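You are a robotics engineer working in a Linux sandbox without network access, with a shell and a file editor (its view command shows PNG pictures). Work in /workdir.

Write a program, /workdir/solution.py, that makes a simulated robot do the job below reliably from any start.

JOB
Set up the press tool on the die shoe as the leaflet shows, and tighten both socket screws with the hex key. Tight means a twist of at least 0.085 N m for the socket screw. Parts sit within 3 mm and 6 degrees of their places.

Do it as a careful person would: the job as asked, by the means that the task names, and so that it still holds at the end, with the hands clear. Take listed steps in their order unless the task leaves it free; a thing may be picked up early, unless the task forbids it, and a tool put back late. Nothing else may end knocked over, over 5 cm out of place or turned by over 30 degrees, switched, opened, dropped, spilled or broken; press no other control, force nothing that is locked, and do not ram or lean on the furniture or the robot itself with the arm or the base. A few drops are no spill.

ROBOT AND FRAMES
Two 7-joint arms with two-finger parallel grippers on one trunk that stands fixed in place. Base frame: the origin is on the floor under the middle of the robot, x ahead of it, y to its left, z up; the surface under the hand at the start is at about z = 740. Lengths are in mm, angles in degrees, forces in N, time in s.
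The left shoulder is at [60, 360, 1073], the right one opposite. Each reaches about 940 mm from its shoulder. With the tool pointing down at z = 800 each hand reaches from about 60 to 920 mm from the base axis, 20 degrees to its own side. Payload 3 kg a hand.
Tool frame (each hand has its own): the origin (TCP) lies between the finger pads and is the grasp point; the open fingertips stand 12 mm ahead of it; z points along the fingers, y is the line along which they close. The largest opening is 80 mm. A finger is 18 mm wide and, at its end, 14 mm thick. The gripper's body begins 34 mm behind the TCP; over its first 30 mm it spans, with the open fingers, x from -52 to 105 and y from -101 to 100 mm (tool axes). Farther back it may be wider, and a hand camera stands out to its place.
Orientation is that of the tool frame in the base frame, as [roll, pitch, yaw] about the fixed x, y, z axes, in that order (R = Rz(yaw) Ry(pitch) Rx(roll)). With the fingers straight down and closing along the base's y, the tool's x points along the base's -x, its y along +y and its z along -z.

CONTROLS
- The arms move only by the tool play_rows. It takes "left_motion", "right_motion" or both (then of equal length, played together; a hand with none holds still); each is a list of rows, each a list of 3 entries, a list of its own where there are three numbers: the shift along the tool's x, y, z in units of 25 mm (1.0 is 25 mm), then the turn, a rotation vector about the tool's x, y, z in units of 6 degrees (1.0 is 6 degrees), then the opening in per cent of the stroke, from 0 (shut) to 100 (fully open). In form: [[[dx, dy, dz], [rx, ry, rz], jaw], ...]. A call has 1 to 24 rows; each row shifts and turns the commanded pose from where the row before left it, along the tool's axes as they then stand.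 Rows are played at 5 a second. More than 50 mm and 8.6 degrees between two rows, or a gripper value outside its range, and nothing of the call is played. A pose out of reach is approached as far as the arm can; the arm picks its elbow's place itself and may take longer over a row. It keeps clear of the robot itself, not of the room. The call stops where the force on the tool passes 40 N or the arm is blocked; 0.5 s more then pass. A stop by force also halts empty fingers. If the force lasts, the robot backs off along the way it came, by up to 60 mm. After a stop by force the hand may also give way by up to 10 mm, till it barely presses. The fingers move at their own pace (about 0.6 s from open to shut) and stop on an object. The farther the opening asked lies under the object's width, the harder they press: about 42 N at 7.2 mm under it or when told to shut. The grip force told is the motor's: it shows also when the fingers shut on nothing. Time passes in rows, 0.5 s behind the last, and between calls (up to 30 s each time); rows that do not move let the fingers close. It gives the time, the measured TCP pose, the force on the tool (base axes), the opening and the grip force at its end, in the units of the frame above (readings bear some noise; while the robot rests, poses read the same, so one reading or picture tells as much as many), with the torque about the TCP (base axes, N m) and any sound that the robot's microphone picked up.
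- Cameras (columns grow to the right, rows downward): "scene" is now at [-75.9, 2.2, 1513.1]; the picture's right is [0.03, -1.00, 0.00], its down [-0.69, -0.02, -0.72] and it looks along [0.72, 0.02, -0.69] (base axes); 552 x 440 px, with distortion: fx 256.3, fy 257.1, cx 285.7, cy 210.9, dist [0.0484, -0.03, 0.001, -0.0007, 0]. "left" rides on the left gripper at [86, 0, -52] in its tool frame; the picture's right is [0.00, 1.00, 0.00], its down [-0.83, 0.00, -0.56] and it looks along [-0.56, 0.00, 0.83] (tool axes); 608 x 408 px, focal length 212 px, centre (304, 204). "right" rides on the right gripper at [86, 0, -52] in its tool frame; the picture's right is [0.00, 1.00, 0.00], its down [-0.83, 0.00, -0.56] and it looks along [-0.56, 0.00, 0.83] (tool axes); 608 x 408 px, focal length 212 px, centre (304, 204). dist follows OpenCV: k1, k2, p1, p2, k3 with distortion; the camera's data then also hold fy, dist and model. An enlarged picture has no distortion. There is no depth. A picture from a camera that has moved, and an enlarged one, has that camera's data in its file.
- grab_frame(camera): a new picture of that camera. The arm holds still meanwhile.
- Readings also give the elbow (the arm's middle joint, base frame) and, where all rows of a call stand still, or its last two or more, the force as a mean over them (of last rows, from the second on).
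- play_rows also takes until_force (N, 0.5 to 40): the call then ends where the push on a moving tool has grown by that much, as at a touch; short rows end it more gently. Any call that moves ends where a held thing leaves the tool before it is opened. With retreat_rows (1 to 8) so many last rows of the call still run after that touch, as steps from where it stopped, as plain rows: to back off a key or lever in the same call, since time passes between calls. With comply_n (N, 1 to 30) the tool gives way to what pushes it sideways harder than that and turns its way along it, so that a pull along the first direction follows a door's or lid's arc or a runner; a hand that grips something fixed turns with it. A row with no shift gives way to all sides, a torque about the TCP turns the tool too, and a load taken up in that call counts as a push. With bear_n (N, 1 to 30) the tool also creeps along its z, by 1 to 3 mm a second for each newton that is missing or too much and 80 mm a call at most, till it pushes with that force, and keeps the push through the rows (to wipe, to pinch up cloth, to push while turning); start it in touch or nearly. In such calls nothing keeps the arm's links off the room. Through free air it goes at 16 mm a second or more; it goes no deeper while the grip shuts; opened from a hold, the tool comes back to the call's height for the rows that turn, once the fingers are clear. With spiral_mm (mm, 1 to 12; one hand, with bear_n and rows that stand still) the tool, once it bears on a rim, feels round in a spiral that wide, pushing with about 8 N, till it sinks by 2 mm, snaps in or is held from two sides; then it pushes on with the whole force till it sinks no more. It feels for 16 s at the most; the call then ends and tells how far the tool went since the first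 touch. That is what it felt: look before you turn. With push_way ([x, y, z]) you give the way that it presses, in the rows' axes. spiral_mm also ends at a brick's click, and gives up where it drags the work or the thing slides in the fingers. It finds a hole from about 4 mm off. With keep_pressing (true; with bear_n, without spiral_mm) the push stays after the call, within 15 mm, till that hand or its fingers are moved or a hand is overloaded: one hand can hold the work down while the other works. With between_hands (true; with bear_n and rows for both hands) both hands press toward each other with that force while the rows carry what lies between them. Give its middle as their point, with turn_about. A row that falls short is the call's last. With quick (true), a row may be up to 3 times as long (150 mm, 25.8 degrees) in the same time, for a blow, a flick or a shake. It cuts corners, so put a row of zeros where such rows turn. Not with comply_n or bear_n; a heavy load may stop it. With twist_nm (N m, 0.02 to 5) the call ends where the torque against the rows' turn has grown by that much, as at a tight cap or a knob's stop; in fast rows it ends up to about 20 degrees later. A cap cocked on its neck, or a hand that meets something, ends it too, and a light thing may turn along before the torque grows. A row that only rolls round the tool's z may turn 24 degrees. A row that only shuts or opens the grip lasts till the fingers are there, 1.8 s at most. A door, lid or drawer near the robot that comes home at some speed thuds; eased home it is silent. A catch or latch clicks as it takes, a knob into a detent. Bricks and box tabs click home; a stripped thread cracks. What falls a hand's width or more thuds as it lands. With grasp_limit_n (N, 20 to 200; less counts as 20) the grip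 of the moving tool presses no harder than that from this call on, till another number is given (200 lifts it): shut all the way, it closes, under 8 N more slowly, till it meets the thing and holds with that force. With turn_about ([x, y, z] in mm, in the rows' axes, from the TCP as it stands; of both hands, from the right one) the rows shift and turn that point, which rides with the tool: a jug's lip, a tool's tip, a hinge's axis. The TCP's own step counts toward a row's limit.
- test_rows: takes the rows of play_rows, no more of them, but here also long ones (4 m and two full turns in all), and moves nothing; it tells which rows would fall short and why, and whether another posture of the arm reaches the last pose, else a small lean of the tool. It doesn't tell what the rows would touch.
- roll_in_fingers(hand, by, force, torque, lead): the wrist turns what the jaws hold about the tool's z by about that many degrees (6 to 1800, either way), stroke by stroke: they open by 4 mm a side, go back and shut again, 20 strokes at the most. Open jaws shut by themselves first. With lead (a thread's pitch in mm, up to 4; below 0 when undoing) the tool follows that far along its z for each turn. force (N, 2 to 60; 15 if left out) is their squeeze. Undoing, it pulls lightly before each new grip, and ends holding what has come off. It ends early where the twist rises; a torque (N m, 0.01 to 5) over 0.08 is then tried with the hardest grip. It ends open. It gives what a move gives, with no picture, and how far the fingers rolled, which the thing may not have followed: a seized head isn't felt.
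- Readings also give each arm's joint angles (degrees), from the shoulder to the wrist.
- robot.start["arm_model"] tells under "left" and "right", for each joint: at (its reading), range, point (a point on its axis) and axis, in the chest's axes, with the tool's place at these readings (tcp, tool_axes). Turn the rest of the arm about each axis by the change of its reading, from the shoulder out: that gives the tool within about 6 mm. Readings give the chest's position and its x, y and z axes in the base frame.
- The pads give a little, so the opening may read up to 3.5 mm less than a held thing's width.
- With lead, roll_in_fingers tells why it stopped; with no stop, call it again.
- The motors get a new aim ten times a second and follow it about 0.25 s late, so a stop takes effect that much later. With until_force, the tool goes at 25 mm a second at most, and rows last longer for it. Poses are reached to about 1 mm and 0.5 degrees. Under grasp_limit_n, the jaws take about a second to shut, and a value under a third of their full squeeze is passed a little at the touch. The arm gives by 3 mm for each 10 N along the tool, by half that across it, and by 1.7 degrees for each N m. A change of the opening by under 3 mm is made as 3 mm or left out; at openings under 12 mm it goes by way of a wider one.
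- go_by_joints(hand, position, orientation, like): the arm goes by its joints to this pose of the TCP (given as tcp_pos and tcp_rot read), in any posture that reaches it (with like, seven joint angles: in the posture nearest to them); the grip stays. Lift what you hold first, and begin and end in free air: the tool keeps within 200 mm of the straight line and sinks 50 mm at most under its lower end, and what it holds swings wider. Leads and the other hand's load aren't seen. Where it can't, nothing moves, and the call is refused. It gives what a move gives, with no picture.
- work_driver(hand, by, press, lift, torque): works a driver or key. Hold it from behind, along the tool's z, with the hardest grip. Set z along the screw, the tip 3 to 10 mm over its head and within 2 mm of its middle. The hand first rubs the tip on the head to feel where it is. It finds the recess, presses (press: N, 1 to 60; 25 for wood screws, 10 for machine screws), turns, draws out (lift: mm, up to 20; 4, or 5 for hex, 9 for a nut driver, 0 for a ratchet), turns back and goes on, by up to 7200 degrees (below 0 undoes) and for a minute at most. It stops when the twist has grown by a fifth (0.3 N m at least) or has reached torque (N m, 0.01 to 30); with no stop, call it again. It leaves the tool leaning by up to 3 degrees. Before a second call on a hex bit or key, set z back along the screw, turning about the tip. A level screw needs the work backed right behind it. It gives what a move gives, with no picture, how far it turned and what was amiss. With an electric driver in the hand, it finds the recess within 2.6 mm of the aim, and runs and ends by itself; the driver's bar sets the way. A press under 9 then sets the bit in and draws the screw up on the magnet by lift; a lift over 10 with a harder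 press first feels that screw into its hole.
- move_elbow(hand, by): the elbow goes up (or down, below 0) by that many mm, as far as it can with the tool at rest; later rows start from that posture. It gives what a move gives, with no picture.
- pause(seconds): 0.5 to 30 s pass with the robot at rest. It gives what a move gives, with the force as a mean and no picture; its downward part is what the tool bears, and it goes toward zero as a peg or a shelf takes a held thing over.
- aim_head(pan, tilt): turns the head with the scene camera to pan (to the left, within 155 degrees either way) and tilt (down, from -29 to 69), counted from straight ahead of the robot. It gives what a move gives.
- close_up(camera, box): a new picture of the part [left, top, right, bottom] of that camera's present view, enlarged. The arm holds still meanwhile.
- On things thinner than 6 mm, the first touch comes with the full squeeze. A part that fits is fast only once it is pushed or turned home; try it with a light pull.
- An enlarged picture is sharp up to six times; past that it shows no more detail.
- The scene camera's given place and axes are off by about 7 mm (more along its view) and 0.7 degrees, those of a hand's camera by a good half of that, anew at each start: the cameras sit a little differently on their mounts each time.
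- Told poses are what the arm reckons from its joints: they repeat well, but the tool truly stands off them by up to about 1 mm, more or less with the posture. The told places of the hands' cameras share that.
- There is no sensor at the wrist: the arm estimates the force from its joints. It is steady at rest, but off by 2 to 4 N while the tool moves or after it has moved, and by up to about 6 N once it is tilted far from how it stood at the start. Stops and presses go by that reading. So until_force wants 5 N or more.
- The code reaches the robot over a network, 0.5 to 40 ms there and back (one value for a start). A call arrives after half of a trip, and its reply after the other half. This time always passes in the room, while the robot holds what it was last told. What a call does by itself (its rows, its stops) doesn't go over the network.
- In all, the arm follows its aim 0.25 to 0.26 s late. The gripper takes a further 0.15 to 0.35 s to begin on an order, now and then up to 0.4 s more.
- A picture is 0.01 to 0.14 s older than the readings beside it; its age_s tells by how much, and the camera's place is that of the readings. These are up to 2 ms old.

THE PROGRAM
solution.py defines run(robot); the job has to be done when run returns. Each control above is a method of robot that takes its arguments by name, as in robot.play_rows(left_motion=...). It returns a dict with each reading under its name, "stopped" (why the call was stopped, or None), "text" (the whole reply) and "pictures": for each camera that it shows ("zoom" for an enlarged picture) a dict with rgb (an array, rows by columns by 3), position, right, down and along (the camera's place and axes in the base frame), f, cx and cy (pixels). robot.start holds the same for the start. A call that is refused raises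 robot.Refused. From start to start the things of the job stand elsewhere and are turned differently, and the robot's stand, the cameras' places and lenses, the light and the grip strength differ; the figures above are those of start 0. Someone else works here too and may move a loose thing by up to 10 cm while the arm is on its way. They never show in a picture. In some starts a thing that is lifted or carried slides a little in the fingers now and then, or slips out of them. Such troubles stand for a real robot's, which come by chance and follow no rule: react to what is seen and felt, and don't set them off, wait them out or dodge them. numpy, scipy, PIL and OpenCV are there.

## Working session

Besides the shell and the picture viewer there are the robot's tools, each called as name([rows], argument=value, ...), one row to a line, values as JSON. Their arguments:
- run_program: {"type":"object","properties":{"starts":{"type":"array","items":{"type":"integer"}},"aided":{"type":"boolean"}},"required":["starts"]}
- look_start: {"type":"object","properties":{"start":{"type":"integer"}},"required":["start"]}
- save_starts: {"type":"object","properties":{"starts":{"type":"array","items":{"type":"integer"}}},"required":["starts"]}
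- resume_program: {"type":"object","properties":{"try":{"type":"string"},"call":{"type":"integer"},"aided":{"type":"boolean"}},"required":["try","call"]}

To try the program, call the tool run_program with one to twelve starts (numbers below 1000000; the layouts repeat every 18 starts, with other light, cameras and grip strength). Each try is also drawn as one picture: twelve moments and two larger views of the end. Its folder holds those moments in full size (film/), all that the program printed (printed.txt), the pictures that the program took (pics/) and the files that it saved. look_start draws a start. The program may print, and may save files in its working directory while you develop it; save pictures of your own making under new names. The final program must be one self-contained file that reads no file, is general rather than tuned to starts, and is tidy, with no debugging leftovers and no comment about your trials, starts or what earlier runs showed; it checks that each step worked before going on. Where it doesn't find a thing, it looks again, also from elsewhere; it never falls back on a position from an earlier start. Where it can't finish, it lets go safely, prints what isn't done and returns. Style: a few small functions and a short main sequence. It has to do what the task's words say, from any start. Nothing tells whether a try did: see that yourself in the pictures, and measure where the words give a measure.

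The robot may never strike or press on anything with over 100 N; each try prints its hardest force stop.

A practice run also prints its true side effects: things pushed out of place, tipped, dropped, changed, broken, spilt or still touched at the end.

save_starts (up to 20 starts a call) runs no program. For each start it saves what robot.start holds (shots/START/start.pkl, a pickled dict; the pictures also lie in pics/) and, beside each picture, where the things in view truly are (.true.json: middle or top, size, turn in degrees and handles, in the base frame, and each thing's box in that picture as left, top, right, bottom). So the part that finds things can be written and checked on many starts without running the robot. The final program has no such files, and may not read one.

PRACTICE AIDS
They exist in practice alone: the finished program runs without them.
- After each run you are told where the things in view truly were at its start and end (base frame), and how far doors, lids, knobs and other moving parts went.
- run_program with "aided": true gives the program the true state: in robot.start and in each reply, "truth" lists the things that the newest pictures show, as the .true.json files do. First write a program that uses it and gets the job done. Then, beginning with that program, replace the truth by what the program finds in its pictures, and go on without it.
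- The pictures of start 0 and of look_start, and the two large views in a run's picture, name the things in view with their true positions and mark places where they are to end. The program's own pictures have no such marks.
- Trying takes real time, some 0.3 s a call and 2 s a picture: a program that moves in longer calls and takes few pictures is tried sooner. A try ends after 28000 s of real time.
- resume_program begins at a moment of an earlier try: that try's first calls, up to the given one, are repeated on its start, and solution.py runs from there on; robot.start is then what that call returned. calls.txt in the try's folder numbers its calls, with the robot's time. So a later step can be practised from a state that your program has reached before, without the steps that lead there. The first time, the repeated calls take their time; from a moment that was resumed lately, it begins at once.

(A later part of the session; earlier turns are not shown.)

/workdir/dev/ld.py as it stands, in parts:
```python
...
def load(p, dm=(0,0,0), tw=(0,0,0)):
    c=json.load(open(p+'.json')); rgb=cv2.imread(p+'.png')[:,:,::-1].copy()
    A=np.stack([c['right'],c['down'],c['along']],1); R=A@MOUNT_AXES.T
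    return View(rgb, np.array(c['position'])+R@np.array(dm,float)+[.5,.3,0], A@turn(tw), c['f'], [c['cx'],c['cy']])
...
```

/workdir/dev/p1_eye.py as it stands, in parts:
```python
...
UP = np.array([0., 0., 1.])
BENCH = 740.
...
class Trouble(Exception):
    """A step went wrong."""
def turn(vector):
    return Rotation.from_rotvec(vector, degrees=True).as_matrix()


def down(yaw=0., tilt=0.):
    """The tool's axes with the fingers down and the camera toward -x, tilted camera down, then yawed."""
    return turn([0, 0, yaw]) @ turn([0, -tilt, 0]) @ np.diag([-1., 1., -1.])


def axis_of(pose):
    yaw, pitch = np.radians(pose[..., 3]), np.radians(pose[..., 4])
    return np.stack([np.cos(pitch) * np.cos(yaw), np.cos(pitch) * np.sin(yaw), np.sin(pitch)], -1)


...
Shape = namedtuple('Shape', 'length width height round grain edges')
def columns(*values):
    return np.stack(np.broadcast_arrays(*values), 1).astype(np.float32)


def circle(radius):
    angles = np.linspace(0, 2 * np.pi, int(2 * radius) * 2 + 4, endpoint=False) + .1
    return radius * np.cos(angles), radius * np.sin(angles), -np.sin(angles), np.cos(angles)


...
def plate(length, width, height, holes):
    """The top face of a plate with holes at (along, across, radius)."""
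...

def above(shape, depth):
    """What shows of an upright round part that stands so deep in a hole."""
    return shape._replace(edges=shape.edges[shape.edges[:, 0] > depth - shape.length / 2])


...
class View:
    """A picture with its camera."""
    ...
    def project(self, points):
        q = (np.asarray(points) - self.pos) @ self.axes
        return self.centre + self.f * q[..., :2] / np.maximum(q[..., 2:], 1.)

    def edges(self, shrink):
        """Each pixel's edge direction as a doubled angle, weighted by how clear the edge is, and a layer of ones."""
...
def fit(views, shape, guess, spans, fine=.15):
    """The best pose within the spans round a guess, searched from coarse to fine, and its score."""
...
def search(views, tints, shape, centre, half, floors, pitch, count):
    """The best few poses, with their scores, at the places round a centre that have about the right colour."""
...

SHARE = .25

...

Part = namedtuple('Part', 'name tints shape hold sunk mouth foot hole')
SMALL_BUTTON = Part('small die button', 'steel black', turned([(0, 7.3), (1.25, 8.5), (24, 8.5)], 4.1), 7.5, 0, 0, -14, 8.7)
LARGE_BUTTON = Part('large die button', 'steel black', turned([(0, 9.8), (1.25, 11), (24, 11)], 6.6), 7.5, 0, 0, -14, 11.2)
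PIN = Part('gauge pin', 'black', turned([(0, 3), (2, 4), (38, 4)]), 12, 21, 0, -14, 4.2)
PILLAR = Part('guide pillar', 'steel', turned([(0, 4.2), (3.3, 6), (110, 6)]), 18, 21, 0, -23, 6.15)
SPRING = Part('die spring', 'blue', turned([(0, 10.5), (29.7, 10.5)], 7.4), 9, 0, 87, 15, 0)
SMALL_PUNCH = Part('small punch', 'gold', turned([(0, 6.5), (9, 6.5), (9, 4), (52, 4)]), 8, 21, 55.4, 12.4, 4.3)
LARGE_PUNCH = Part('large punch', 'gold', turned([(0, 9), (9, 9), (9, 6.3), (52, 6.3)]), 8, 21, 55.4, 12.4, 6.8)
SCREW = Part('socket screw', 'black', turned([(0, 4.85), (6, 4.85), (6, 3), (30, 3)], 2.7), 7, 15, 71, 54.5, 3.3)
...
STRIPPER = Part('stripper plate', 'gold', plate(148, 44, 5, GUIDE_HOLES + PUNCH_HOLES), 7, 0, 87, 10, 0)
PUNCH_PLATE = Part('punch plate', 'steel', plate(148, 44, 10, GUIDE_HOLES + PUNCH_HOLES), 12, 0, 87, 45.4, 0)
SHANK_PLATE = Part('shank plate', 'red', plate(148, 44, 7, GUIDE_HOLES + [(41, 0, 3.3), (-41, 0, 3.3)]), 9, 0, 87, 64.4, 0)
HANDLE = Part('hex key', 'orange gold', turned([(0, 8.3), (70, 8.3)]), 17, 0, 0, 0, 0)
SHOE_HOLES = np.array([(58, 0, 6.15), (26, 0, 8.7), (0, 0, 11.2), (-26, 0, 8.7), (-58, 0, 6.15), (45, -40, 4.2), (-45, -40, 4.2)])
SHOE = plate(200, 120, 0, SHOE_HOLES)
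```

```bash
cd /workdir; sed -i 's/^SHARE = .25/SHARE = .12/' dev/p1_eye.py
cat > dev/p2_arm.py <<'E'


# ---- Moving

class Arm:
    """An arm with its hand camera. Moves are given for its tip: the TCP, or the foot of what it holds."""

    def __init__(self, robot, side):
        self.robot, self.side, self.sign = robot, side, 1 if side == 'left' else -1
        self.mount, self.twist = np.array([86.4, 0., -52.]), np.eye(3)
        self.tip, self.tilt, self.held, self.shoe = np.zeros(3), 0., 0., None
        self.read(robot.start)
        self.jaw = min(80., self.width)

    def read(self, reply):
        self.pos = np.array(reply[self.side + '_tcp_pos'], float)
        self.rot = Rotation.from_euler('xyz', reply[self.side + '_tcp_rot'], degrees=True).as_matrix()
        self.width, self.torque = reply[self.side + '_gripper_width'], reply[self.side + '_ft_torque'][2]
        self.yaw = self.wrap(np.degrees(np.arctan2(-self.rot[0, 1], self.rot[1, 1])))

    @property
    def point(self):
        return self.pos + self.rot @ self.tip

    def wrap(self, yaw):
        """The same yaw, as near as can be to the middle of the wrist's range."""
        return (yaw + 45 * self.sign + 180) % 360 - 180 - 45 * self.sign

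    def turns_to(self, yaw):
        return abs(self.wrap(yaw) + 45 * self.sign) <= 140

    def outward(self, point):
        return np.r_[point[:2] - [60, 360 * self.sign], 0]

    def lean(self, point, below=0.):
        """How far the tool has to lean outward for a tip, so far below the TCP, to reach the point."""
        length = 210 + below
        reach = np.sqrt(719 ** 2 - (point[2] + length - 1073) ** 2) + 85
        return np.degrees(np.clip((np.linalg.norm(self.outward(point)) - reach) / length, 0, .7))

    def site(self, x, y, z):
        """A point given from the middle of the shoe's top, as this arm has measured the shoe."""
        return self.shoe[:3] + turn([0, 0, self.shoe[3] - 90]) @ [x, y, z]

    def play(self, rows, **options):
        """Plays the rows and tells whether they ran to their end."""
        reply = self.robot.play_rows(**{self.side + '_motion': [[list(np.divide(shift, 25)), list(np.divide(spin, 6)), self.jaw / .8]
                                                                for shift, spin in rows]}, **options)
        self.read(reply)
        if self.width < self.held - 3:
            self.held, self.tip = 0., np.zeros(3)
            raise Trouble('it slipped out of the fingers')
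        return not reply['stopped']

    def stay(self, count, **options):
        return self.play([(0 * UP, 0 * UP)] * count, **options)

    def rows(self, goal, yaw, tilt, step):
        out = self.outward(goal)
        lean = np.cross(out, UP) / np.linalg.norm(out) * self.lean(goal, self.tip[2]) * (tilt == 0)
        first = np.r_[self.yaw, self.tilt, Rotation.from_matrix(self.rot @ down(self.yaw, self.tilt).T).as_rotvec(degrees=True)]
        change, way = np.r_[yaw, tilt, lean] - first, goal - self.point
        count = int(max(1, np.ceil(np.linalg.norm(way) / step), np.ceil(np.linalg.norm(change) / 6.5)))
        pos, rot, rows = self.pos, self.rot, []
        for share in np.arange(1, count + 1) / count:
            angles = first + change * share
            aim = turn(angles[2:]) @ down(*angles[:2])
            shift = np.round(rot.T @ (self.point + way * share - aim @ self.tip - pos), 1)
            spin = np.round(Rotation.from_matrix(rot.T @ aim).as_rotvec(degrees=True), 1)
            pos, rot = pos + rot @ shift, rot @ turn(spin)
            rows.append((shift, spin))
        return rows

    def move(self, goal, yaw=None, tilt=0., step=35.):
        """Goes straight to the goal through free air."""
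        goal, yaw = np.array(goal, float), self.yaw if yaw is None else self.wrap(yaw)
        for _ in range(3):
            rows = self.rows(goal, yaw, tilt, step) + [(0 * UP, 0 * UP)]
            self.tilt = tilt
            free = all(self.play(rows[i:i + 24]) for i in range(0, len(rows), 24))
            if not free or np.linalg.norm(self.point - goal) < 1.5:
                break
        if np.linalg.norm(self.point - goal) > 10:
            raise Trouble(f'the {self.side} arm did not get to {goal.round()}')

    def lower(self, goal, force=6., step=5.):
        """Goes slowly toward the goal till it touches, and tells how far above the goal it ended."""
        rows = self.rows(np.array(goal, float), self.yaw, self.tilt, step)
        all(self.play(rows[i:i + 24], until_force=force) for i in range(0, len(rows), 24))
        return self.point[2] - goal[2]

    def rise(self, height, step=35.):
        if self.point[2] < height - 2:
            self.move([*self.point[:2], height], tilt=self.tilt, step=step)

    def travel(self, goal, yaw, height, step=35.):
        """Goes up to the height, across, and on to the goal."""
        self.rise(height, step)
        self.move([*goal[:2], max(height, goal[2])], yaw, step=step)
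        if goal[2] < height:
            self.move(goal, yaw, step=step)

    def grip(self, opening):
        self.jaw, self.held = float(opening), 0.
        if opening:
            self.tip = np.zeros(3)
        self.stay(2)

    def look(self, centre=None, half=20.):
        """A picture of the box round the centre, or the whole picture."""
        lens = np.array([[0., 1., 0.], [-.8266, 0., -.5628], [-.5628, 0., .8266]]).T
        camera = View(None, self.pos + self.rot @ self.mount, self.rot @ lens @ self.twist, 212., [304, 204])
        box = [0, 0, 608, 408]
        if centre is not None:
            corners = np.clip(camera.project(centre + half * (np.indices((2, 2, 2)).reshape(3, -1).T * 2 - 1)), 0, box[2:])
            box = np.r_[np.floor(corners.min(0)), np.ceil(corners.max(0))] if np.ptp(corners, axis=0).min() > 15 else box
        picture = self.robot.close_up(camera=self.side, box=[int(b) for b in box])['pictures']['zoom']
        axes = np.stack([picture['right'], picture['down'], picture['along']], 1)
        return View(picture['rgb'], camera.pos, axes @ self.twist, picture['f'], [picture['cx'], picture['cy']])


def calibrate(arm, shoe):
    """Measures the shoe, and how the hand camera sits on its mount, from five sides."""
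    shots = []
    for x, y, z, yaw in (-20, 40, 150, 0), (0, 0, 110, -70), (10, -30, 80, 0), (-35, 0, 130, 90), (20, 0, 70, 90):
        arm.move(shoe[:3] + [x, -y * arm.sign, z], -yaw * arm.sign)
        shots.append((arm.look(shoe[:3] + [15, 0, 0], np.array([35, 72, 0])), arm.rot))

    def views(x):
        return [View(v.rgb, v.pos + rot @ x[:3], v.axes @ turn(x[3:6]), v.f, v.centre) for v, rot in shots]

    def holes(pose):
        return pose[:3] + (SHOE_HOLES * [1, 1, 0]) @ turn([0, 0, pose[3]]).T

    def misses(x):
        return np.ravel([(v.project(holes(x[6:])) - pixels) * 150 / v.f for v, pixels in zip(views(x), seen)])

    pattern = SHOE._replace(grain=1.4, edges=SHOE.edges[abs(SHOE.edges[:, :2] / [70, 50]).max(1) < 1])
    x = np.r_[np.zeros(6), shoe[:4]]
    for span in 14, 3, 1:
        seen = [v.project(holes(fit([v], pattern, np.r_[x[6:], 0], [span, span, span / 2, 1, 0])[0])) for v in views(x)]
        x = least_squares(lambda x: np.r_[misses(x), 3 * (x[8] - shoe[2])], x, loss='soft_l1', f_scale=.3).x
    if misses(x).std() > .6:
        raise Trouble(f'the {arm.side} camera could not measure the shoe')
    arm.mount, arm.twist, arm.shoe = arm.mount + x[:3], arm.twist @ turn(x[3:6]), x[6:]
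    note('cal', arm.side, x, misses(x).std())


def clearance(tcp, yaw, opening, obstacles):
    """The least gap between the hand and upright cylinders given as (x, y, top, radius)."""
    # Fingers, body and camera as boxes: from x, to x, half width, height of the underside over the TCP.
    back, front, side, under = np.array([[-9, 9, opening / 2 + 15, -12], [-11, 11, opening / 2 + 27, 10], [-25, 25, 103, 33],
                                         [-52, -25, 17, 45], [70, 112, 15, 30], [25, 85, 8, 66]]).T
    x, y, _ = ((obstacles[:, :3] - tcp) @ down(yaw)).T[:, :, None]
    beside = np.hypot(np.maximum(0, np.maximum(back - x, x - front)), np.maximum(0, abs(y) - side)) - obstacles[:, 3:]
    return np.maximum(beside, tcp[2] + under - obstacles[:, 2:3]).min()
E
cat > dev/p3_job.py <<'E'


# ---- The job

class Thing(namedtuple('Thing', 'part pose score')):
    """A part as it was last seen."""

    @property
    def upright(self):
        return self.pose[4] > 45

    @property
    def lying(self):
        return self.part.shape.round and not self.upright

    @property
    def top(self):
        return self.pose[:3] + UP * (self.part.shape.width if self.lying else self.part.shape.height) / 2

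    @property
    def outline(self):
        return above(self.part.shape, self.part.sunk) if self.upright else self.part.shape

    def cylinders(self):
        length, width = self.part.shape[:2]
        along = np.linspace(-1, 1, int(2 * length / width)) * max(0, length - width) / 2
        return [[*(self.top + s * axis_of(self.pose) * [1, 1, 0]), width / 2] for s in along]


class Cell:
    """The two arms, the loose things that they know of, and what is built so far."""

    def __init__(self, robot):
        self.left, self.right = self.arms = Arm(robot, 'left'), Arm(robot, 'right')
        self.things, self.built, self.lost = [], [], None

    def other(self, arm):
        return self.left if arm is self.right else self.right

    def park(self, arm):
        home = np.array([450., 480. * arm.sign, 1030.])
        if np.linalg.norm(arm.pos - home) > 20:
            arm.travel(home, -45 * arm.sign, CLEAR + 60)

    def hover(self, arm, point, yaw):
        """Brings the empty hand to the point, with the other one out of its way."""
        self.park(self.other(arm))
        arm.travel(point, yaw, CLEAR)

    def obstacles(self, without=None):
        """Everything that stands on the bench, and the leaflet behind the shoe, as upright cylinders."""
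        leaflet = [[*self.right.site(LEAFLET, y, 200), 15] for y in range(-150, 151, 20)]
        things = [thing for thing in self.things + self.built if thing is not without and thing.score > SURE]
        return np.array(leaflet + [cylinder for thing in things for cylinder in thing.cylinders()])

    def find_shoe(self):
        for x, y in (540, 0), (560, -200), (560, 180), (400, 0):
            self.hover(self.right, np.array([x, y, 1050.]), 0)
            shoe, match = fit([self.right.look()], SHOE, [x + 100, y, SHOE_TOP, 90, 0], [200, 220, 0, 10, 0], .8)
            note('shoe', shoe, match)
            if match > .28:
                break
        else:
            raise Trouble('the die shoe is not in sight')
        for arm in self.arms:
            self.hover(arm, shoe[:3] + [-20, 0, 200], 0)
            calibrate(arm, shoe)

    def survey(self, centre, wanted, closely):
        """Looks at the place from four sides and notes what stands there; closely, also where the wanted part lies."""
        arm = self.left if centre[1] > self.right.shoe[1] + 80 else self.right
        centre, half, views = np.r_[min(centre[0], arm.shoe[0]), centre[1], BOARD + 25], np.array([180, 140, 10]), []
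        arm.jaw = 80.
        for yaw in np.array([90, 0, -90, -180]) * arm.sign:
            self.hover(arm, centre + turn([0, 0, yaw]) @ [-25, 0, 200], yaw)
            views.append(arm.look(centre, half))
        jobs = [(part, 90, {BENCH, BOARD, BOARD - part.sunk}) for part in self.to_come() if part.shape.round]
        jobs += [(HANDLE, 0, [BOARD + 65])]
        if not wanted.shape.round:
            jobs += [(wanted, 0, [BENCH + 2, BENCH + 13, BOARD - 2])]
        elif closely:
            decks = [thing.top[2] for thing in self.built if not thing.part.shape.round]
            jobs += [(wanted, 0, [BENCH, BOARD + 1] + decks[-1:]), (wanted, 90, [SHOE_TOP - 14])]
        found = [Thing(part, *result) for part, pitch, floors in jobs for result in
                 search(views, part.tints, above(part.shape, part.sunk * bool(pitch)), centre, half[:2], floors, pitch, 4)]
        self.things = [thing for thing in self.things if (abs(thing.pose[:2] - centre[:2]) > half[:2] - 5).any()]
        for thing in sorted(found, key=lambda thing: -thing.score):
            rivals = [t for t in self.things + self.built if np.linalg.norm(t.top - thing.top) < 10]
            if thing.score > (.18 if thing.part is wanted and closely else SURE) and not rivals:
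                self.things.append(thing)
        note('survey', centre, [(t.part.name, t.pose.round().tolist(), round(float(t.score), 2)) for t in self.things if t.part is wanted], len(self.things))

    def to_come(self):
        return list({part.name: part for part, _, _ in PLAN[len(self.built):]}.values())

    def candidates(self, part):
        """The things that may be such a part: first where one was lost, then the known ones, then everywhere."""
        racks = [self.right.site(-38, y, 0) for y in ((-235, 0, 240) if part.shape.round else (240, 0, -235))]
        farther = [self.right.site(-180, y, 0) for y in (-150, 150, -420)]
        places = [(None, False), (racks[0], False)] + [(place, True) for place in racks + farther]
        if self.lost is not None:
            places, self.lost = [(self.lost, True)] + places, None
        for centre, closely in places:
            if centre is not None:
                self.survey(centre, part, closely)
            things = [thing for thing in self.things if thing.part is part]
            yield from sorted(things, key=lambda thing: -thing.score - (thing.lying and thing.score > SURE))

    def grasp_of(self, arm, thing):
        """The TCP, yaw and opening with which the arm best takes the thing from above, and the gap that it leaves."""
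        part, shape, obstacles = thing.part, thing.part.shape, self.obstacles(thing)
        grasps = []
        for yaw in range(0, 360, 5) if thing.upright else (thing.pose[3], thing.pose[3] + 180):
            tcp = thing.top + UP * (12 - part.hold)
            if not shape.round:
                tcp = tcp + 5 * down(yaw)[:, 0]
            elif thing.lying and part is not HANDLE:
                tcp = thing.pose[:3] - axis_of(thing.pose) * max(0, part.hold + 11 - shape.length / 2)
                tcp = tcp + UP * max(3, 12.7 - shape.width / 2)
            for opening in shape.width + np.array([14, 8, 4]):
                gap = clearance(tcp, yaw, opening, obstacles)
                liking = (opening - shape.width) / 3 - abs(arm.wrap(yaw) + 90 * arm.sign) / 100 + 6 * (thing.lying and yaw == thing.pose[3])
                if arm.turns_to(yaw):
                    grasps.append((min(gap, 3) * 3 + min(gap, 8) + liking, tcp, yaw, opening, gap))
        return max(grasps, key=lambda grasp: grasp[0])[1:]

    def inspect(self, arm, thing, yaw, height):
        """Looks at the thing from two places over it and returns it as it is seen now."""
        views, shape = [], thing.part.shape
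        for aside in 55, 0:
            arm.travel(np.r_[thing.pose[:2], height] + aside * down(yaw)[:, 1], yaw, max(height, CLEAR))
            half = abs(axis_of(thing.pose)) * shape.length / 2 + shape.width / 2 + 6
            views.append(arm.look(thing.pose[:3], half))
        seen = []
        for part in [PIN, SCREW] if thing.upright and thing.part in (PIN, SCREW) else [thing.part]:
            for flip in (0, 180) if thing.lying else (0,):
                guess = thing.pose + [0, 0, (shape.height - part.shape.height) / 2, flip, 0]
                spans = [5, 5, 4, 0, 0] if thing.upright else [3, 3, 3, 4, 3]
                seen.append(Thing(part, *fit(views, Thing(part, guess, 0).outline, guess, spans)))
        note('inspect', thing.pose, [(t.part.name, t.pose.round(1).tolist(), round(float(t.score), 2)) for t in seen])
        return max(seen, key=lambda thing: thing.score)

    def take(self, arm, thing, tcp):
        """Lowers the open hand round the thing and grips it."""
        arm.move(tcp + UP * (thing.top[2] - tcp[2] + 20))
        if arm.lower(tcp, 8) > 3.5:
            raise Trouble(f'the fingers met something beside the {thing.part.name}')
        arm.grip(0)
        width = thing.part.shape.width
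        if not (5 if thing.lying else width - 3) < arm.width < width + 2:
            raise Trouble(f'the fingers did not get the {thing.part.name}')
        arm.held = arm.width
        foot = thing.pose[:3] - (thing.top - thing.pose[:3])
        arm.tip = arm.rot.T @ (foot - arm.pos) * [not thing.upright, 0, 1]

    def pick(self, part, takers):
        """Finds a loose part of the kind and lifts it. Returns the arm and the thing as it lay."""
        for thing in self.candidates(part):
            able = [arm for arm in self.arms if arm.lean(thing.top) < 6] or [min(self.arms, key=lambda arm: arm.lean(thing.top))]
            arm = min(able, key=lambda arm: np.linalg.norm(arm.outward(thing.top))
                      - 1000 * ((self.other(arm) if thing.lying else arm) in takers))
            self.park(self.other(arm))
            _, yaw, arm.jaw, _ = self.grasp_of(arm, thing)
            self.things = [t for t in self.things if t is not thing]
            thing = self.inspect(arm, thing, yaw, max(CLEAR, thing.top[2] + 45))
            if thing.part is not part or thing.score < SURE:
                self.things += [thing] * int(thing.score > SURE)
                continue
            tcp, yaw, arm.jaw, gap = self.grasp_of(arm, thing)
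            note('grasp', arm.side, tcp, yaw, arm.jaw, gap)
            arm.move([*tcp[:2], arm.pos[2]], yaw)
            self.take(arm, thing, tcp)
            arm.rise(arm.point[2] + part.sunk * thing.upright + 8, 7)
            return arm, thing
        raise Lost(f'the {part.name} is not in sight')

    def carry(self, arm, goal, yaw, radius):
        """Takes what the hand holds to the goal, no higher than the things on the way ask."""
        obstacles = self.obstacles()
        way = np.linspace(arm.point, goal, 30)[:, None, :2]
        near = (np.linalg.norm(way - obstacles[:, :2], axis=2).min(0) < obstacles[:, 3] + radius + 30) & (obstacles[:, 2] < CLEAR)
        height = max(CLEAR - 40 - arm.tip[2], BOARD + 42, goal[2], *(obstacles[near, 2] + 9))
        arm.travel(goal, yaw, height, 25)

    def set_down(self, arm, part, yaw, pitch):
        """Puts what the hand holds on the free bench in front of the shoe, where both arms reach it."""
        spot = arm.site(-135, 0, BENCH - SHOE_TOP)
        self.carry(arm, spot + 10 * UP, yaw, part.shape.length / 2 * (not pitch))
        arm.lower(spot - 3 * UP, 5, 2)
        pose = np.r_[arm.point, yaw, pitch]
        arm.grip(min(80, part.shape.width + 14))
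        arm.rise(CLEAR + 20)
        thing = Thing(part, pose, 1.)
        self.things.append(thing._replace(pose=pose + np.r_[thing.top - pose[:3], 0, 0]))

    def hand_over(self, giver, thing):
        """Turns a part that was lying upright and lets the other hand take it by its top."""
        taker, part, yaw = self.other(giver), thing.part, -90 * giver.sign
        giver.tip = giver.rot.T @ (thing.pose[:3] - giver.pos) * [1, 0, 0] + [0, 0, giver.tip[2] - part.shape.width / 2]
        spot = giver.site(-150, 0, 130)
        giver.travel(spot, yaw, spot[2], 25)
        giver.move(spot, yaw, 90)
        taker.jaw = part.shape.width + 12
        thing = Thing(part, np.r_[spot, 0, 90], 1.)
        thing = self.inspect(taker, thing, -yaw, thing.top[2] + 65)
        if thing.score < .2:
            raise Trouble(f'the {part.name} does not show in the {giver.side} hand')
        taker.move([*thing.pose[:2], taker.pos[2]])
        self.take(taker, thing, thing.top + UP * (12 - part.hold))
        giver.grip(part.shape.width + 14)
        giver.move(giver.point - 90 * giver.rot[:, 2], yaw, 90)
        giver.move(giver.point - 130 * giver.rot[:, 2] + 60 * UP, yaw)
        self.park(giver)
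        return taker

    def fetch(self, part, x, y):
        """Returns an arm that reaches the place and holds the part the right way up."""
        leans = [arm.lean(arm.site(x, y, part.mouth), part.shape.height) for arm in self.arms]
        takers = [arm for arm, lean in zip(self.arms, leans) if lean <= max(min(leans), 8 if part is SCREW else 2.5)]
        for _ in range(4):
            arm, thing = self.pick(part, takers)
            top_ahead = axis_of(thing.pose) @ arm.rot[:, 0] < 0
            if thing.lying and top_ahead and self.other(arm) in takers:
                return self.hand_over(arm, thing)
            if not thing.lying and arm in takers:
                return arm
            self.set_down(arm, part, 0 if thing.lying and top_ahead else -90 * arm.sign, 90 * thing.upright)
        raise Trouble(f'no arm got hold of the {part.name}')

    def sight(self, arm, part, mouth):
        """Looks at the held part over its hole, corrects the tip for any sliding, and returns where the hole is."""
        shape = part.shape
        view = arm.look(arm.point + UP * (shape.length / 2 - 10), np.array([12, 12, shape.length / 2 + 18]))
        rims = shape._replace(edges=shape.edges[shape.edges[:, 3] == 0])
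        middle = np.r_[arm.point - arm.rot[:, 2] * shape.length / 2, np.degrees(np.arctan2(-arm.rot[1, 2], -arm.rot[0, 2])),
                       np.degrees(np.arcsin(min(1, arm.rot[2, 2] * -1)))]
        (kept, as_gripped), (slid, match) = (fit([view], rims, middle - [0, 0, drop, 0, 0], [.3, .3, span, 0, 0])
                                             for drop, span in ((0, 1), (part.hold / 2, part.hold / 2 + 1)))
        note('slide', (kept - middle)[:3], '%.2f' % as_gripped, (slid - middle)[:3], '%.2f' % match)
        if match > as_gripped + .08:
            arm.tip = arm.tip + [0, 0, middle[2] - slid[2]]
        if not part.hole:
            return mouth
        ring = plate(2 * part.hole, 0, 0, [(0, 0, part.hole)] * 3)
        hole, match = fit([view], ring._replace(grain=.7, edges=ring.edges[:-0 or None]), np.r_[mouth, 0, 0], [1.5, 1.5, 0, 0, 0])
        note('hole', hole[:3] - mouth, '%.2f' % match)
        return hole[:3] if match > .4 and np.linalg.norm(hole[:3] - mouth) < 2.5 else mouth

    def insert(self, arm, part, x, y):
        """Puts the held part into its hole or over the pillars, and lets go."""
        mouth, end = arm.site(x, y, part.mouth), arm.site(x, y, part.foot)[2]
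        yaw = arm.shoe[3] - 90 - 90 * arm.sign
        self.carry(arm, mouth + 16 * UP, yaw, 0 if part.shape.round else 75)
        for _ in range(3):
            aim = self.sight(arm, part, mouth) if part.shape.round else mouth
            arm.move(aim + 3 * UP)
            arm.lower([*aim[:2], end + (8 if part is SPRING else -1)], step=4)
            note('in', arm.point - mouth, arm.point[2] - end)
            if arm.point[2] > mouth[2] - 2:
                arm.stay(4, bear_n=8, spiral_mm=3)
                note('spiral', arm.point - mouth)
                if arm.point[2] < mouth[2] - 2:
                    arm.lower([*arm.point[:2], end + (8 if part is SPRING else -1)], step=4)
            if arm.point[2] < mouth[2] - 2:
                break
            arm.move(mouth + 16 * UP, yaw)
        else:
            raise Trouble(f'the {part.name} does not go in')
        if part is not SPRING:
            arm.stay(10, bear_n=12 if part.foot < 0 else 6, comply_n=2)
            note('bear', arm.point - mouth, arm.point[2] - end)
        arm.grip(part.shape.width + 11)
        arm.rise(CLEAR + 20)

    def placed(self, arm, part, x, y):
        """The part as it is seen at its place, or None."""
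        shape, views = part.shape, []
        guess = np.r_[arm.site(x, y, part.foot + shape.height / 2), arm.shoe[3], 90 * shape.round]
        top = Thing(part, guess, 0).top
        arm.jaw = 60.
        for aside in -30, 30:
            self.hover(arm, np.r_[top[:2] + [-50, aside], max(CLEAR, top[2] + 70)], 0)
            views.append(arm.look(top, np.array([16, 16, 20] if shape.round else [30, 78, 8])))
        outline = above(shape, shape.length - 9) if shape.round else shape
        thing = Thing(part, *fit(views, outline, guess + [0, 0, 6, 0, 0], [1.5, 1.5, 9, not shape.round, 2 * (not shape.round)]))
        note('placed', thing.pose - guess, '%.2f' % thing.score)
        return thing if thing.score > SURE and np.linalg.norm(thing.pose[:2] - guess[:2]) < 3 else None

    def press(self, arm, thing):
        """Pushes the part home with the shut fingertips."""
        arm.jaw = 0.
        self.hover(arm, np.r_[thing.top[:2], max(CLEAR, thing.top[2] + 45)], -90 * arm.sign)
        arm.move(thing.top + 20 * UP)
        arm.lower(thing.top + 6 * UP, step=3)
        arm.stay(12, bear_n=30 if thing.part.foot < 0 else 10)
        note('press', arm.pos - thing.top - 12.3 * UP)
        arm.stay(3, bear_n=1)
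        arm.rise(CLEAR + 20)

    def seated(self, arm, part, x, y):
        """Whether the part sits at its place. One that stands proud is pushed home."""
        for _ in range(3):
            thing = self.placed(arm, part, x, y)
            if thing is None:
                return False
            if thing.top[2] < arm.site(x, y, part.foot + part.shape.height + 1.5)[2]:
                self.built.append(thing)
                return True
            self.press(arm, thing)
        raise Lost(f'the {part.name} does not go home')

    def let_go(self):
        """Puts down whatever the hands hold and lifts them clear."""
        for arm in self.arms:
            if arm.held:
                arm.travel(arm.site(-135, 60 * arm.sign, 10 + BENCH - SHOE_TOP), arm.yaw, CLEAR)
                arm.lower(arm.point - 15 * UP, 5, 2)
                self.lost = arm.point
                arm.grip(min(80, arm.width + 14))
            elif arm.jaw == 0:
                arm.grip(min(80, arm.width + 12))
            arm.rise(CLEAR + 20)

    def install(self, part, x, y):
        for _ in range(6):
            arm = min(self.arms, key=lambda arm: arm.lean(arm.site(x, y, 0)) + .01 * (arm is self.left))
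            try:
                arm = self.fetch(part, x, y)
                self.insert(arm, part, x, y)
                self.lost = None
            except Trouble as trouble:
                print(f'{part.name}: {trouble}; looking again')
                self.lost = min(self.arms, key=lambda arm: arm.pos[2]).pos
                self.let_go()
            if self.seated(arm, part, x, y):
                self.lost = None
                return
            self.lost = arm.site(x, y, 0) if self.lost is None else self.lost
        raise Lost(f'the {part.name} could not be fitted')

    def stroke(self, arm, screw, height):
        """Sets the key into the screw and turns it by up to 240 degrees. Returns whether the screw is tight."""
        out = arm.outward(screw)
        start = np.degrees(np.arctan2(out[1], out[0])) + 168
        arm.rise(SHOE_TOP + 105)
        arm.move([*screw[:2], SHOE_TOP + 105], start)
        arm.move([*screw[:2], height + 7])
        arm.lower([*screw[:2], height - 12], 5, 3)
        z0 = arm.point[2]
        turned_fully = arm.play([(0 * UP, 12 * UP)] * 20, bear_n=5, twist_nm=.3)
        note('stroke', '%.1f>%.1f' % (z0 - SHOE_TOP, arm.point[2] - SHOE_TOP), arm.point[:2] - screw[:2], turned_fully, '%.0f' % (start - arm.yaw), arm.torque)
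        if turned_fully:
            return False
        arm.play([(0 * UP, 2 * UP)] + [(0 * UP, 0 * UP)] * 4, bear_n=5)
        loaded = arm.torque
        arm.play([(0 * UP, -4 * UP)] + [(0 * UP, 0 * UP)] * 3)
        note('tight?', loaded, arm.torque)
        return loaded - arm.torque > .15

    def tighten(self):
        """Runs both screws down by turns, so that the shank plate stays level, and puts the key back."""
        arm, thing = self.pick(HANDLE, [self.right])
        home, yaw = thing.pose[:3] - 94 * UP, arm.yaw
        arm.tip = np.array([0, 0, arm.pos[2] - 8 - home[2]])
        screws = [arm.site(x, y, 0) for part, x, y in PLAN if part is SCREW]
        heights, tight = [SHOE_TOP + 84.] * 2, [0, 0]
        for _ in range(50):
            i = int(np.argmin(tight) if any(tight) and tight[0] != tight[1] else np.argmax(heights))
            tight[i] = tight[i] + 1 if self.stroke(arm, screws[i], heights[i]) else 0
            heights[i] = arm.point[2]
            if min(tight) >= 2:
                break
        arm.travel(home + 30 * UP, yaw, SHOE_TOP + 105)
        arm.move(home + 24 * UP)
        note('key back', arm.lower(home, step=4))
        arm.grip(34)
        arm.rise(CLEAR + 60)
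        if min(tight) < 2:
            raise Lost('the screws did not get tight')


class Lost(Exception):
    """The job can't be finished."""


BOARD, SHOE_TOP, CLEAR, LEAFLET, SURE = BENCH + 26, BENCH + 28, BENCH + 142, 215, .28
PLAN = [(SMALL_BUTTON, 0, 26), (SMALL_BUTTON, 0, -26), (LARGE_BUTTON, 0, 0), (PIN, 40, 45), (PIN, 40, -45),
        (PILLAR, 0, 58), (PILLAR, 0, -58), (STRIPPER, 0, 0), (SPRING, 0, 58), (SPRING, 0, -58), (PUNCH_PLATE, 0, 0),
        (SMALL_PUNCH, 0, 26), (SMALL_PUNCH, 0, -26), (LARGE_PUNCH, 0, 0), (SHANK_PLATE, 0, 0), (SCREW, 0, 41), (SCREW, 0, -41)]


def run(robot):
    cell = Cell(robot)
    try:
        cell.find_shoe()
        for step in PLAN:
            cell.install(*step)
        cell.tighten()
        print('The press tool is set up and both screws are tight.')
    except (Lost, Trouble, robot.Refused) as trouble:
        print(f'Not finished, {trouble}. Not fitted: {[part.name for part, _, _ in PLAN[len(cell.built):]]}; screws not tight.')
        cell.let_go()
    for arm in cell.arms:
        cell.park(arm)
E
cat > dev/wrap.py <<'E'


# ==== dev wrapper
import pickle, contextlib, sys, time, traceback
np.set_printoptions(precision=2, suppress=True, linewidth=200)
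G = dict(calls=0, t=0, views=[], states={}, truth=[], last=None)
def note(*a): print('  ', G['calls'], *a, flush=True)
class Spy:
    def __init__(s, r): s.r = r; s.start = r.start; s.Refused = r.Refused
    def __getattr__(s, k):
        def f(**kw):
            rep = getattr(s.r, k)(**kw); G['calls'] += 1; G['t'] = rep['t']; G['last'] = rep
            if k == 'close_up': G['truth'] = rep.get('truth', [])
            if rep['stopped'] and not {'until_force', 'twist_nm'} & set(kw) or 'spiral_mm' in kw: note('STOP', str(rep['stopped'])[:150], rep['text'].split('head pan')[1].split('\n', 1)[1:] if 'spiral_mm' in kw else '')
            return rep
        return f
_look = Arm.look
def look(s, *a):
    v = _look(s, *a); tag = sys._getframe(1).f_code.co_name
    G['views'].append(dict(rgb=cv2.imencode('.jpg', v.rgb, [1, 97, cv2.IMWRITE_JPEG_SAMPLING_FACTOR, cv2.IMWRITE_JPEG_SAMPLING_FACTOR_444])[1], pos=v.pos, axes=v.axes, f=v.f, centre=v.centre,
        tag='%d %s' % (G['calls'], tag), tp=s.pos, tR=s.rot, truth=G['truth'], tip=s.tip, side=s.side))
    if s.held and G['truth']:
        t = min(G['truth'], key=lambda t: np.linalg.norm(t['centre'] - s.pos)); note('TRUE in hand', t['name'], (s.rot.T @ (t['centre'] - s.pos)).round(1), t['tilt'], 'w', s.width)
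    return v
Arm.look = look
ALL = {p.name: p for p in list(globals().values()) if isinstance(p, Part)}
def snap(c):
    G['states'][G['calls']] = dict(arms=[{k: v for k, v in a.__dict__.items() if k != 'robot'} for a in c.arms],
        things=[(t.part.name, t.pose, t.score) for t in c.things], built=[(t.part.name, t.pose, t.score) for t in c.built])
def restore(robot, run, call):
    st = pickle.load(open('/workdir/runs/%s/log.pkl' % run, 'rb'))[-1]['states'][call]; c = Cell(robot); G['calls'] = call
    for a, d in zip(c.arms, st['arms']): a.__dict__.update(d)
    c.things, c.built = ([Thing(ALL[n], p, s) for n, p, s in st[k]] for k in ('things', 'built'))
    return c
def step(f):
    def g(c, *a):
        snap(c); print('==', G['calls'], 't', G['t'], a and (a[0].name, *a[1:]), flush=True); return f(c, *a)
    return g
Cell.install, Cell.tighten = step(Cell.install), step(Cell.tighten)
job = run
def run(robot):
    with open('log.txt', 'w') as f, contextlib.redirect_stdout(f):
        try: job(Spy(robot))
        except Exception: traceback.print_exc(file=f)
        finally: print('END', G['calls'], G['t']); pickle.dump(G['views'] + [dict(states=G['states'])], open('log.pkl', 'wb'))
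    print(''.join(l for l in open('log.txt') if l[0] not in ' ='), end='')
E
cat > dev/mk.sh <<'E'
#!/bin/bash
# mk.sh [test snippet]: builds the logging version
cd /workdir; cat dev/p1_eye.py dev/p2_arm.py dev/p3_job.py dev/wrap.py $1 > solution.py; python3 -c "import solution"
E
chmod +x dev/mk.sh
python3 - <<'E'
s=open('/workdir/dev/p1_eye.py').read()
s=s.replace("Part = namedtuple('Part', 'name tints shape hold sunk mouth foot hole')","""class Part(namedtuple('Part', 'name tints shape hold sunk mouth foot hole')):
    __eq__, __hash__ = object.__eq__, object.__hash__

""")
s=s.replace('''def above(''','''def ring(radius):
    """The rim of a hole."""
    x, y, tx, ty = circle(2 * radius)
    return Shape(2 * radius, 2 * radius, 0, False, .7, columns(x / 2, y / 2, 0, tx, ty, 0, 0))


def above(''')
open('/workdir/dev/p1_eye.py','w').write(s)
s=open('/workdir/dev/p3_job.py').read()
s=s.replace('''        ring = plate(2 * part.hole, 0, 0, [(0, 0, part.hole)] * 3)
        hole, match = fit([view], ring._replace(grain=.7, edges=ring.edges[:-0 or None]), np.r_[mouth, 0, 0], [1.5, 1.5, 0, 0, 0])
''','''        hole, match = fit([view], ring(part.hole), np.r_[mouth, 0, 0], [1.5, 1.5, 0, 0, 0])
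''')
open('/workdir/dev/p3_job.py','w').write(s)
E
dev/mk.sh; grep -o '"name": "[^"]*leaf[^}]*' -rh shots/*/pics/000_scene.true.json | head -3; python3 -m pyflakes solution.py 2>&1 | head
```

```text
python3.13: No module named pyflakes
```

run_program(starts=[1], aided=true)

```text
start 1: the program ran to its end; ended at 5 s after 3 calls; force stops 0; side effects: none; picture: runs/023_start1/film.png
truly, at the start (base frame, mm): large die button middle [703.0, -201.0, 778.0], turned -107.0 degrees; large punch middle [611.0, -258.0, 771.0], turned -90.0 degrees; small die button middle [659.0, -207.0, 778.0], turned 1.0 degrees; small punch middle [611.0, -148.0, 771.0], turned -90.0 degrees; small die button middle [520.0, -241.0, 778.0], turned -94.0 degrees; small punch middle [611.0, -203.0, 771.0], turned -90.0 degrees; guide pillar middle [767.0, -203.0, 800.0], turned -90.0 degrees; gauge pin middle [533.0, -313.0, 764.0], turned -90.0 degrees; die spring middle [543.0, -190.0, 781.0], turned -88.0 degrees; guide pillar middle [767.0, -258.0, 800.0], turned -90.0 degrees; gauge pin middle [611.0, -313.0, 764.0], turned -90.0 degrees; die spring middle [651.0, -282.0, 781.0], turned 3.0 degrees; stripper plate middle [653.0, 260.0, 764.0], turned -90.0 degrees; punch plate middle [568.0, 260.0, 767.0], turned -90.0 degrees; shank plate middle [738.0, 260.0, 778.0], turned -90.0 degrees; socket screw middle [689.0, -258.0, 766.0], turned -90.0 degrees
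truly, at the end (base frame, mm): large die button middle [703.0, -201.0, 778.0], turned -107.0 degrees; large punch middle [611.0, -258.0, 771.0], turned -90.0 degrees; small die button middle [659.0, -207.0, 778.0], turned 1.0 degrees; small punch middle [611.0, -148.0, 771.0], turned -90.0 degrees; small die button middle [520.0, -241.0, 778.0], turned -94.0 degrees; small punch middle [611.0, -203.0, 771.0], turned -90.0 degrees; guide pillar middle [767.0, -203.0, 800.0], turned -90.0 degrees; gauge pin middle [533.0, -313.0, 764.0], turned -90.0 degrees; die spring middle [543.0, -190.0, 781.0], turned -88.0 degrees; guide pillar middle [767.0, -258.0, 800.0], turned -90.0 degrees; gauge pin middle [611.0, -313.0, 764.0], turned -90.0 degrees; die spring middle [651.0, -282.0, 781.0], turned 3.0 degrees; stripper plate middle [653.0, 260.0, 764.0], turned -90.0 degrees; punch plate middle [568.0, 260.0, 767.0], turned -90.0 degrees; shank plate middle [738.0, 260.0, 778.0], turned -90.0 degrees; socket screw middle [689.0, -258.0, 766.0], turned -90.0 degrees
Traceback (most recent call last):
KeyError: 't'
END 3 5.3
```

```bash
cd /workdir; sed -i "s/G\['t'\] = rep\['t'\]/G['t'] = rep.get('t', G['t'])/; s/if rep\['stopped'\] and/if rep.get('stopped') and/" dev/wrap.py; dev/mk.sh
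```

```text
(no output)
```

run_program(starts=[1], aided=true)

```text
start 1: the program ran to its end; ended at 1118 s after 652 calls; force stops 4, the hardest at 105 N; side effects: none; picture: runs/024_start1/film.png
truly, at the start (base frame, mm): large die button middle [703.0, -201.0, 778.0], turned -107.0 degrees; large punch middle [611.0, -258.0, 771.0], turned -90.0 degrees; small die button middle [659.0, -207.0, 778.0], turned 1.0 degrees; small punch middle [611.0, -148.0, 771.0], turned -90.0 degrees; small die button middle [520.0, -241.0, 778.0], turned -94.0 degrees; small punch middle [611.0, -203.0, 771.0], turned -90.0 degrees; guide pillar middle [767.0, -203.0, 800.0], turned -90.0 degrees; gauge pin middle [533.0, -313.0, 764.0], turned -90.0 degrees; die spring middle [543.0, -190.0, 781.0], turned -88.0 degrees; guide pillar middle [767.0, -258.0, 800.0], turned -90.0 degrees; gauge pin middle [611.0, -313.0, 764.0], turned -90.0 degrees; die spring middle [651.0, -282.0, 781.0], turned 3.0 degrees; stripper plate middle [653.0, 260.0, 764.0], turned -90.0 degrees; punch plate middle [568.0, 260.0, 767.0], turned -90.0 degrees; shank plate middle [738.0, 260.0, 778.0], turned -90.0 degrees; socket screw middle [689.0, -258.0, 766.0], turned -90.0 degrees
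truly, at the end (base frame, mm): large die button middle [688.0, 20.0, 766.0], turned 17.0 degrees; large punch middle [522.0, -111.0, 748.0], turned -80.0 degrees; small die button middle [688.0, 46.0, 766.0], turned 45.0 degrees; small punch middle [688.0, 47.0, 806.0], turned -83.0 degrees; small punch middle [687.0, -6.0, 806.0], turned -91.0 degrees; guide pillar middle [767.0, -203.0, 800.0], turned -90.0 degrees; die spring middle [688.0, -38.0, 798.0], turned -89.0 degrees; guide pillar middle [688.0, -38.0, 800.0], turned -90.0 degrees; die spring middle [689.0, 79.0, 798.0], turned 12.0 degrees; stripper plate middle [688.0, 20.0, 781.0], turned -90.0 degrees; punch plate middle [688.0, 21.0, 818.0], turned -90.0 degrees; shank plate middle [738.0, 260.0, 778.0], turned -90.0 degrees; socket screw middle [689.0, -258.0, 766.0], turned -90.0 degrees; socket screw middle [689.0, -313.0, 766.0], turned -90.0 degrees; spindle washer middle [538.0, 460.0, 763.0], turned -90.0 degrees; spindle bush middle [538.0, 530.0, 756.0], turned -90.0 degrees
guide pillar: the left arm did not get to [821. 203. 771.]; looking again
die spring: the fingers did not get the die spring; looking again
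large punch: the fingers met something beside the large punch; looking again
large punch: the fingers met something beside the large punch; looking again
Not finished, the right arm did not get to [638.  50. 902.]. Not fitted: ['large punch', 'shank plate', 'socket screw', 'socket screw']; screws not tight.
END 652 1117.7
```

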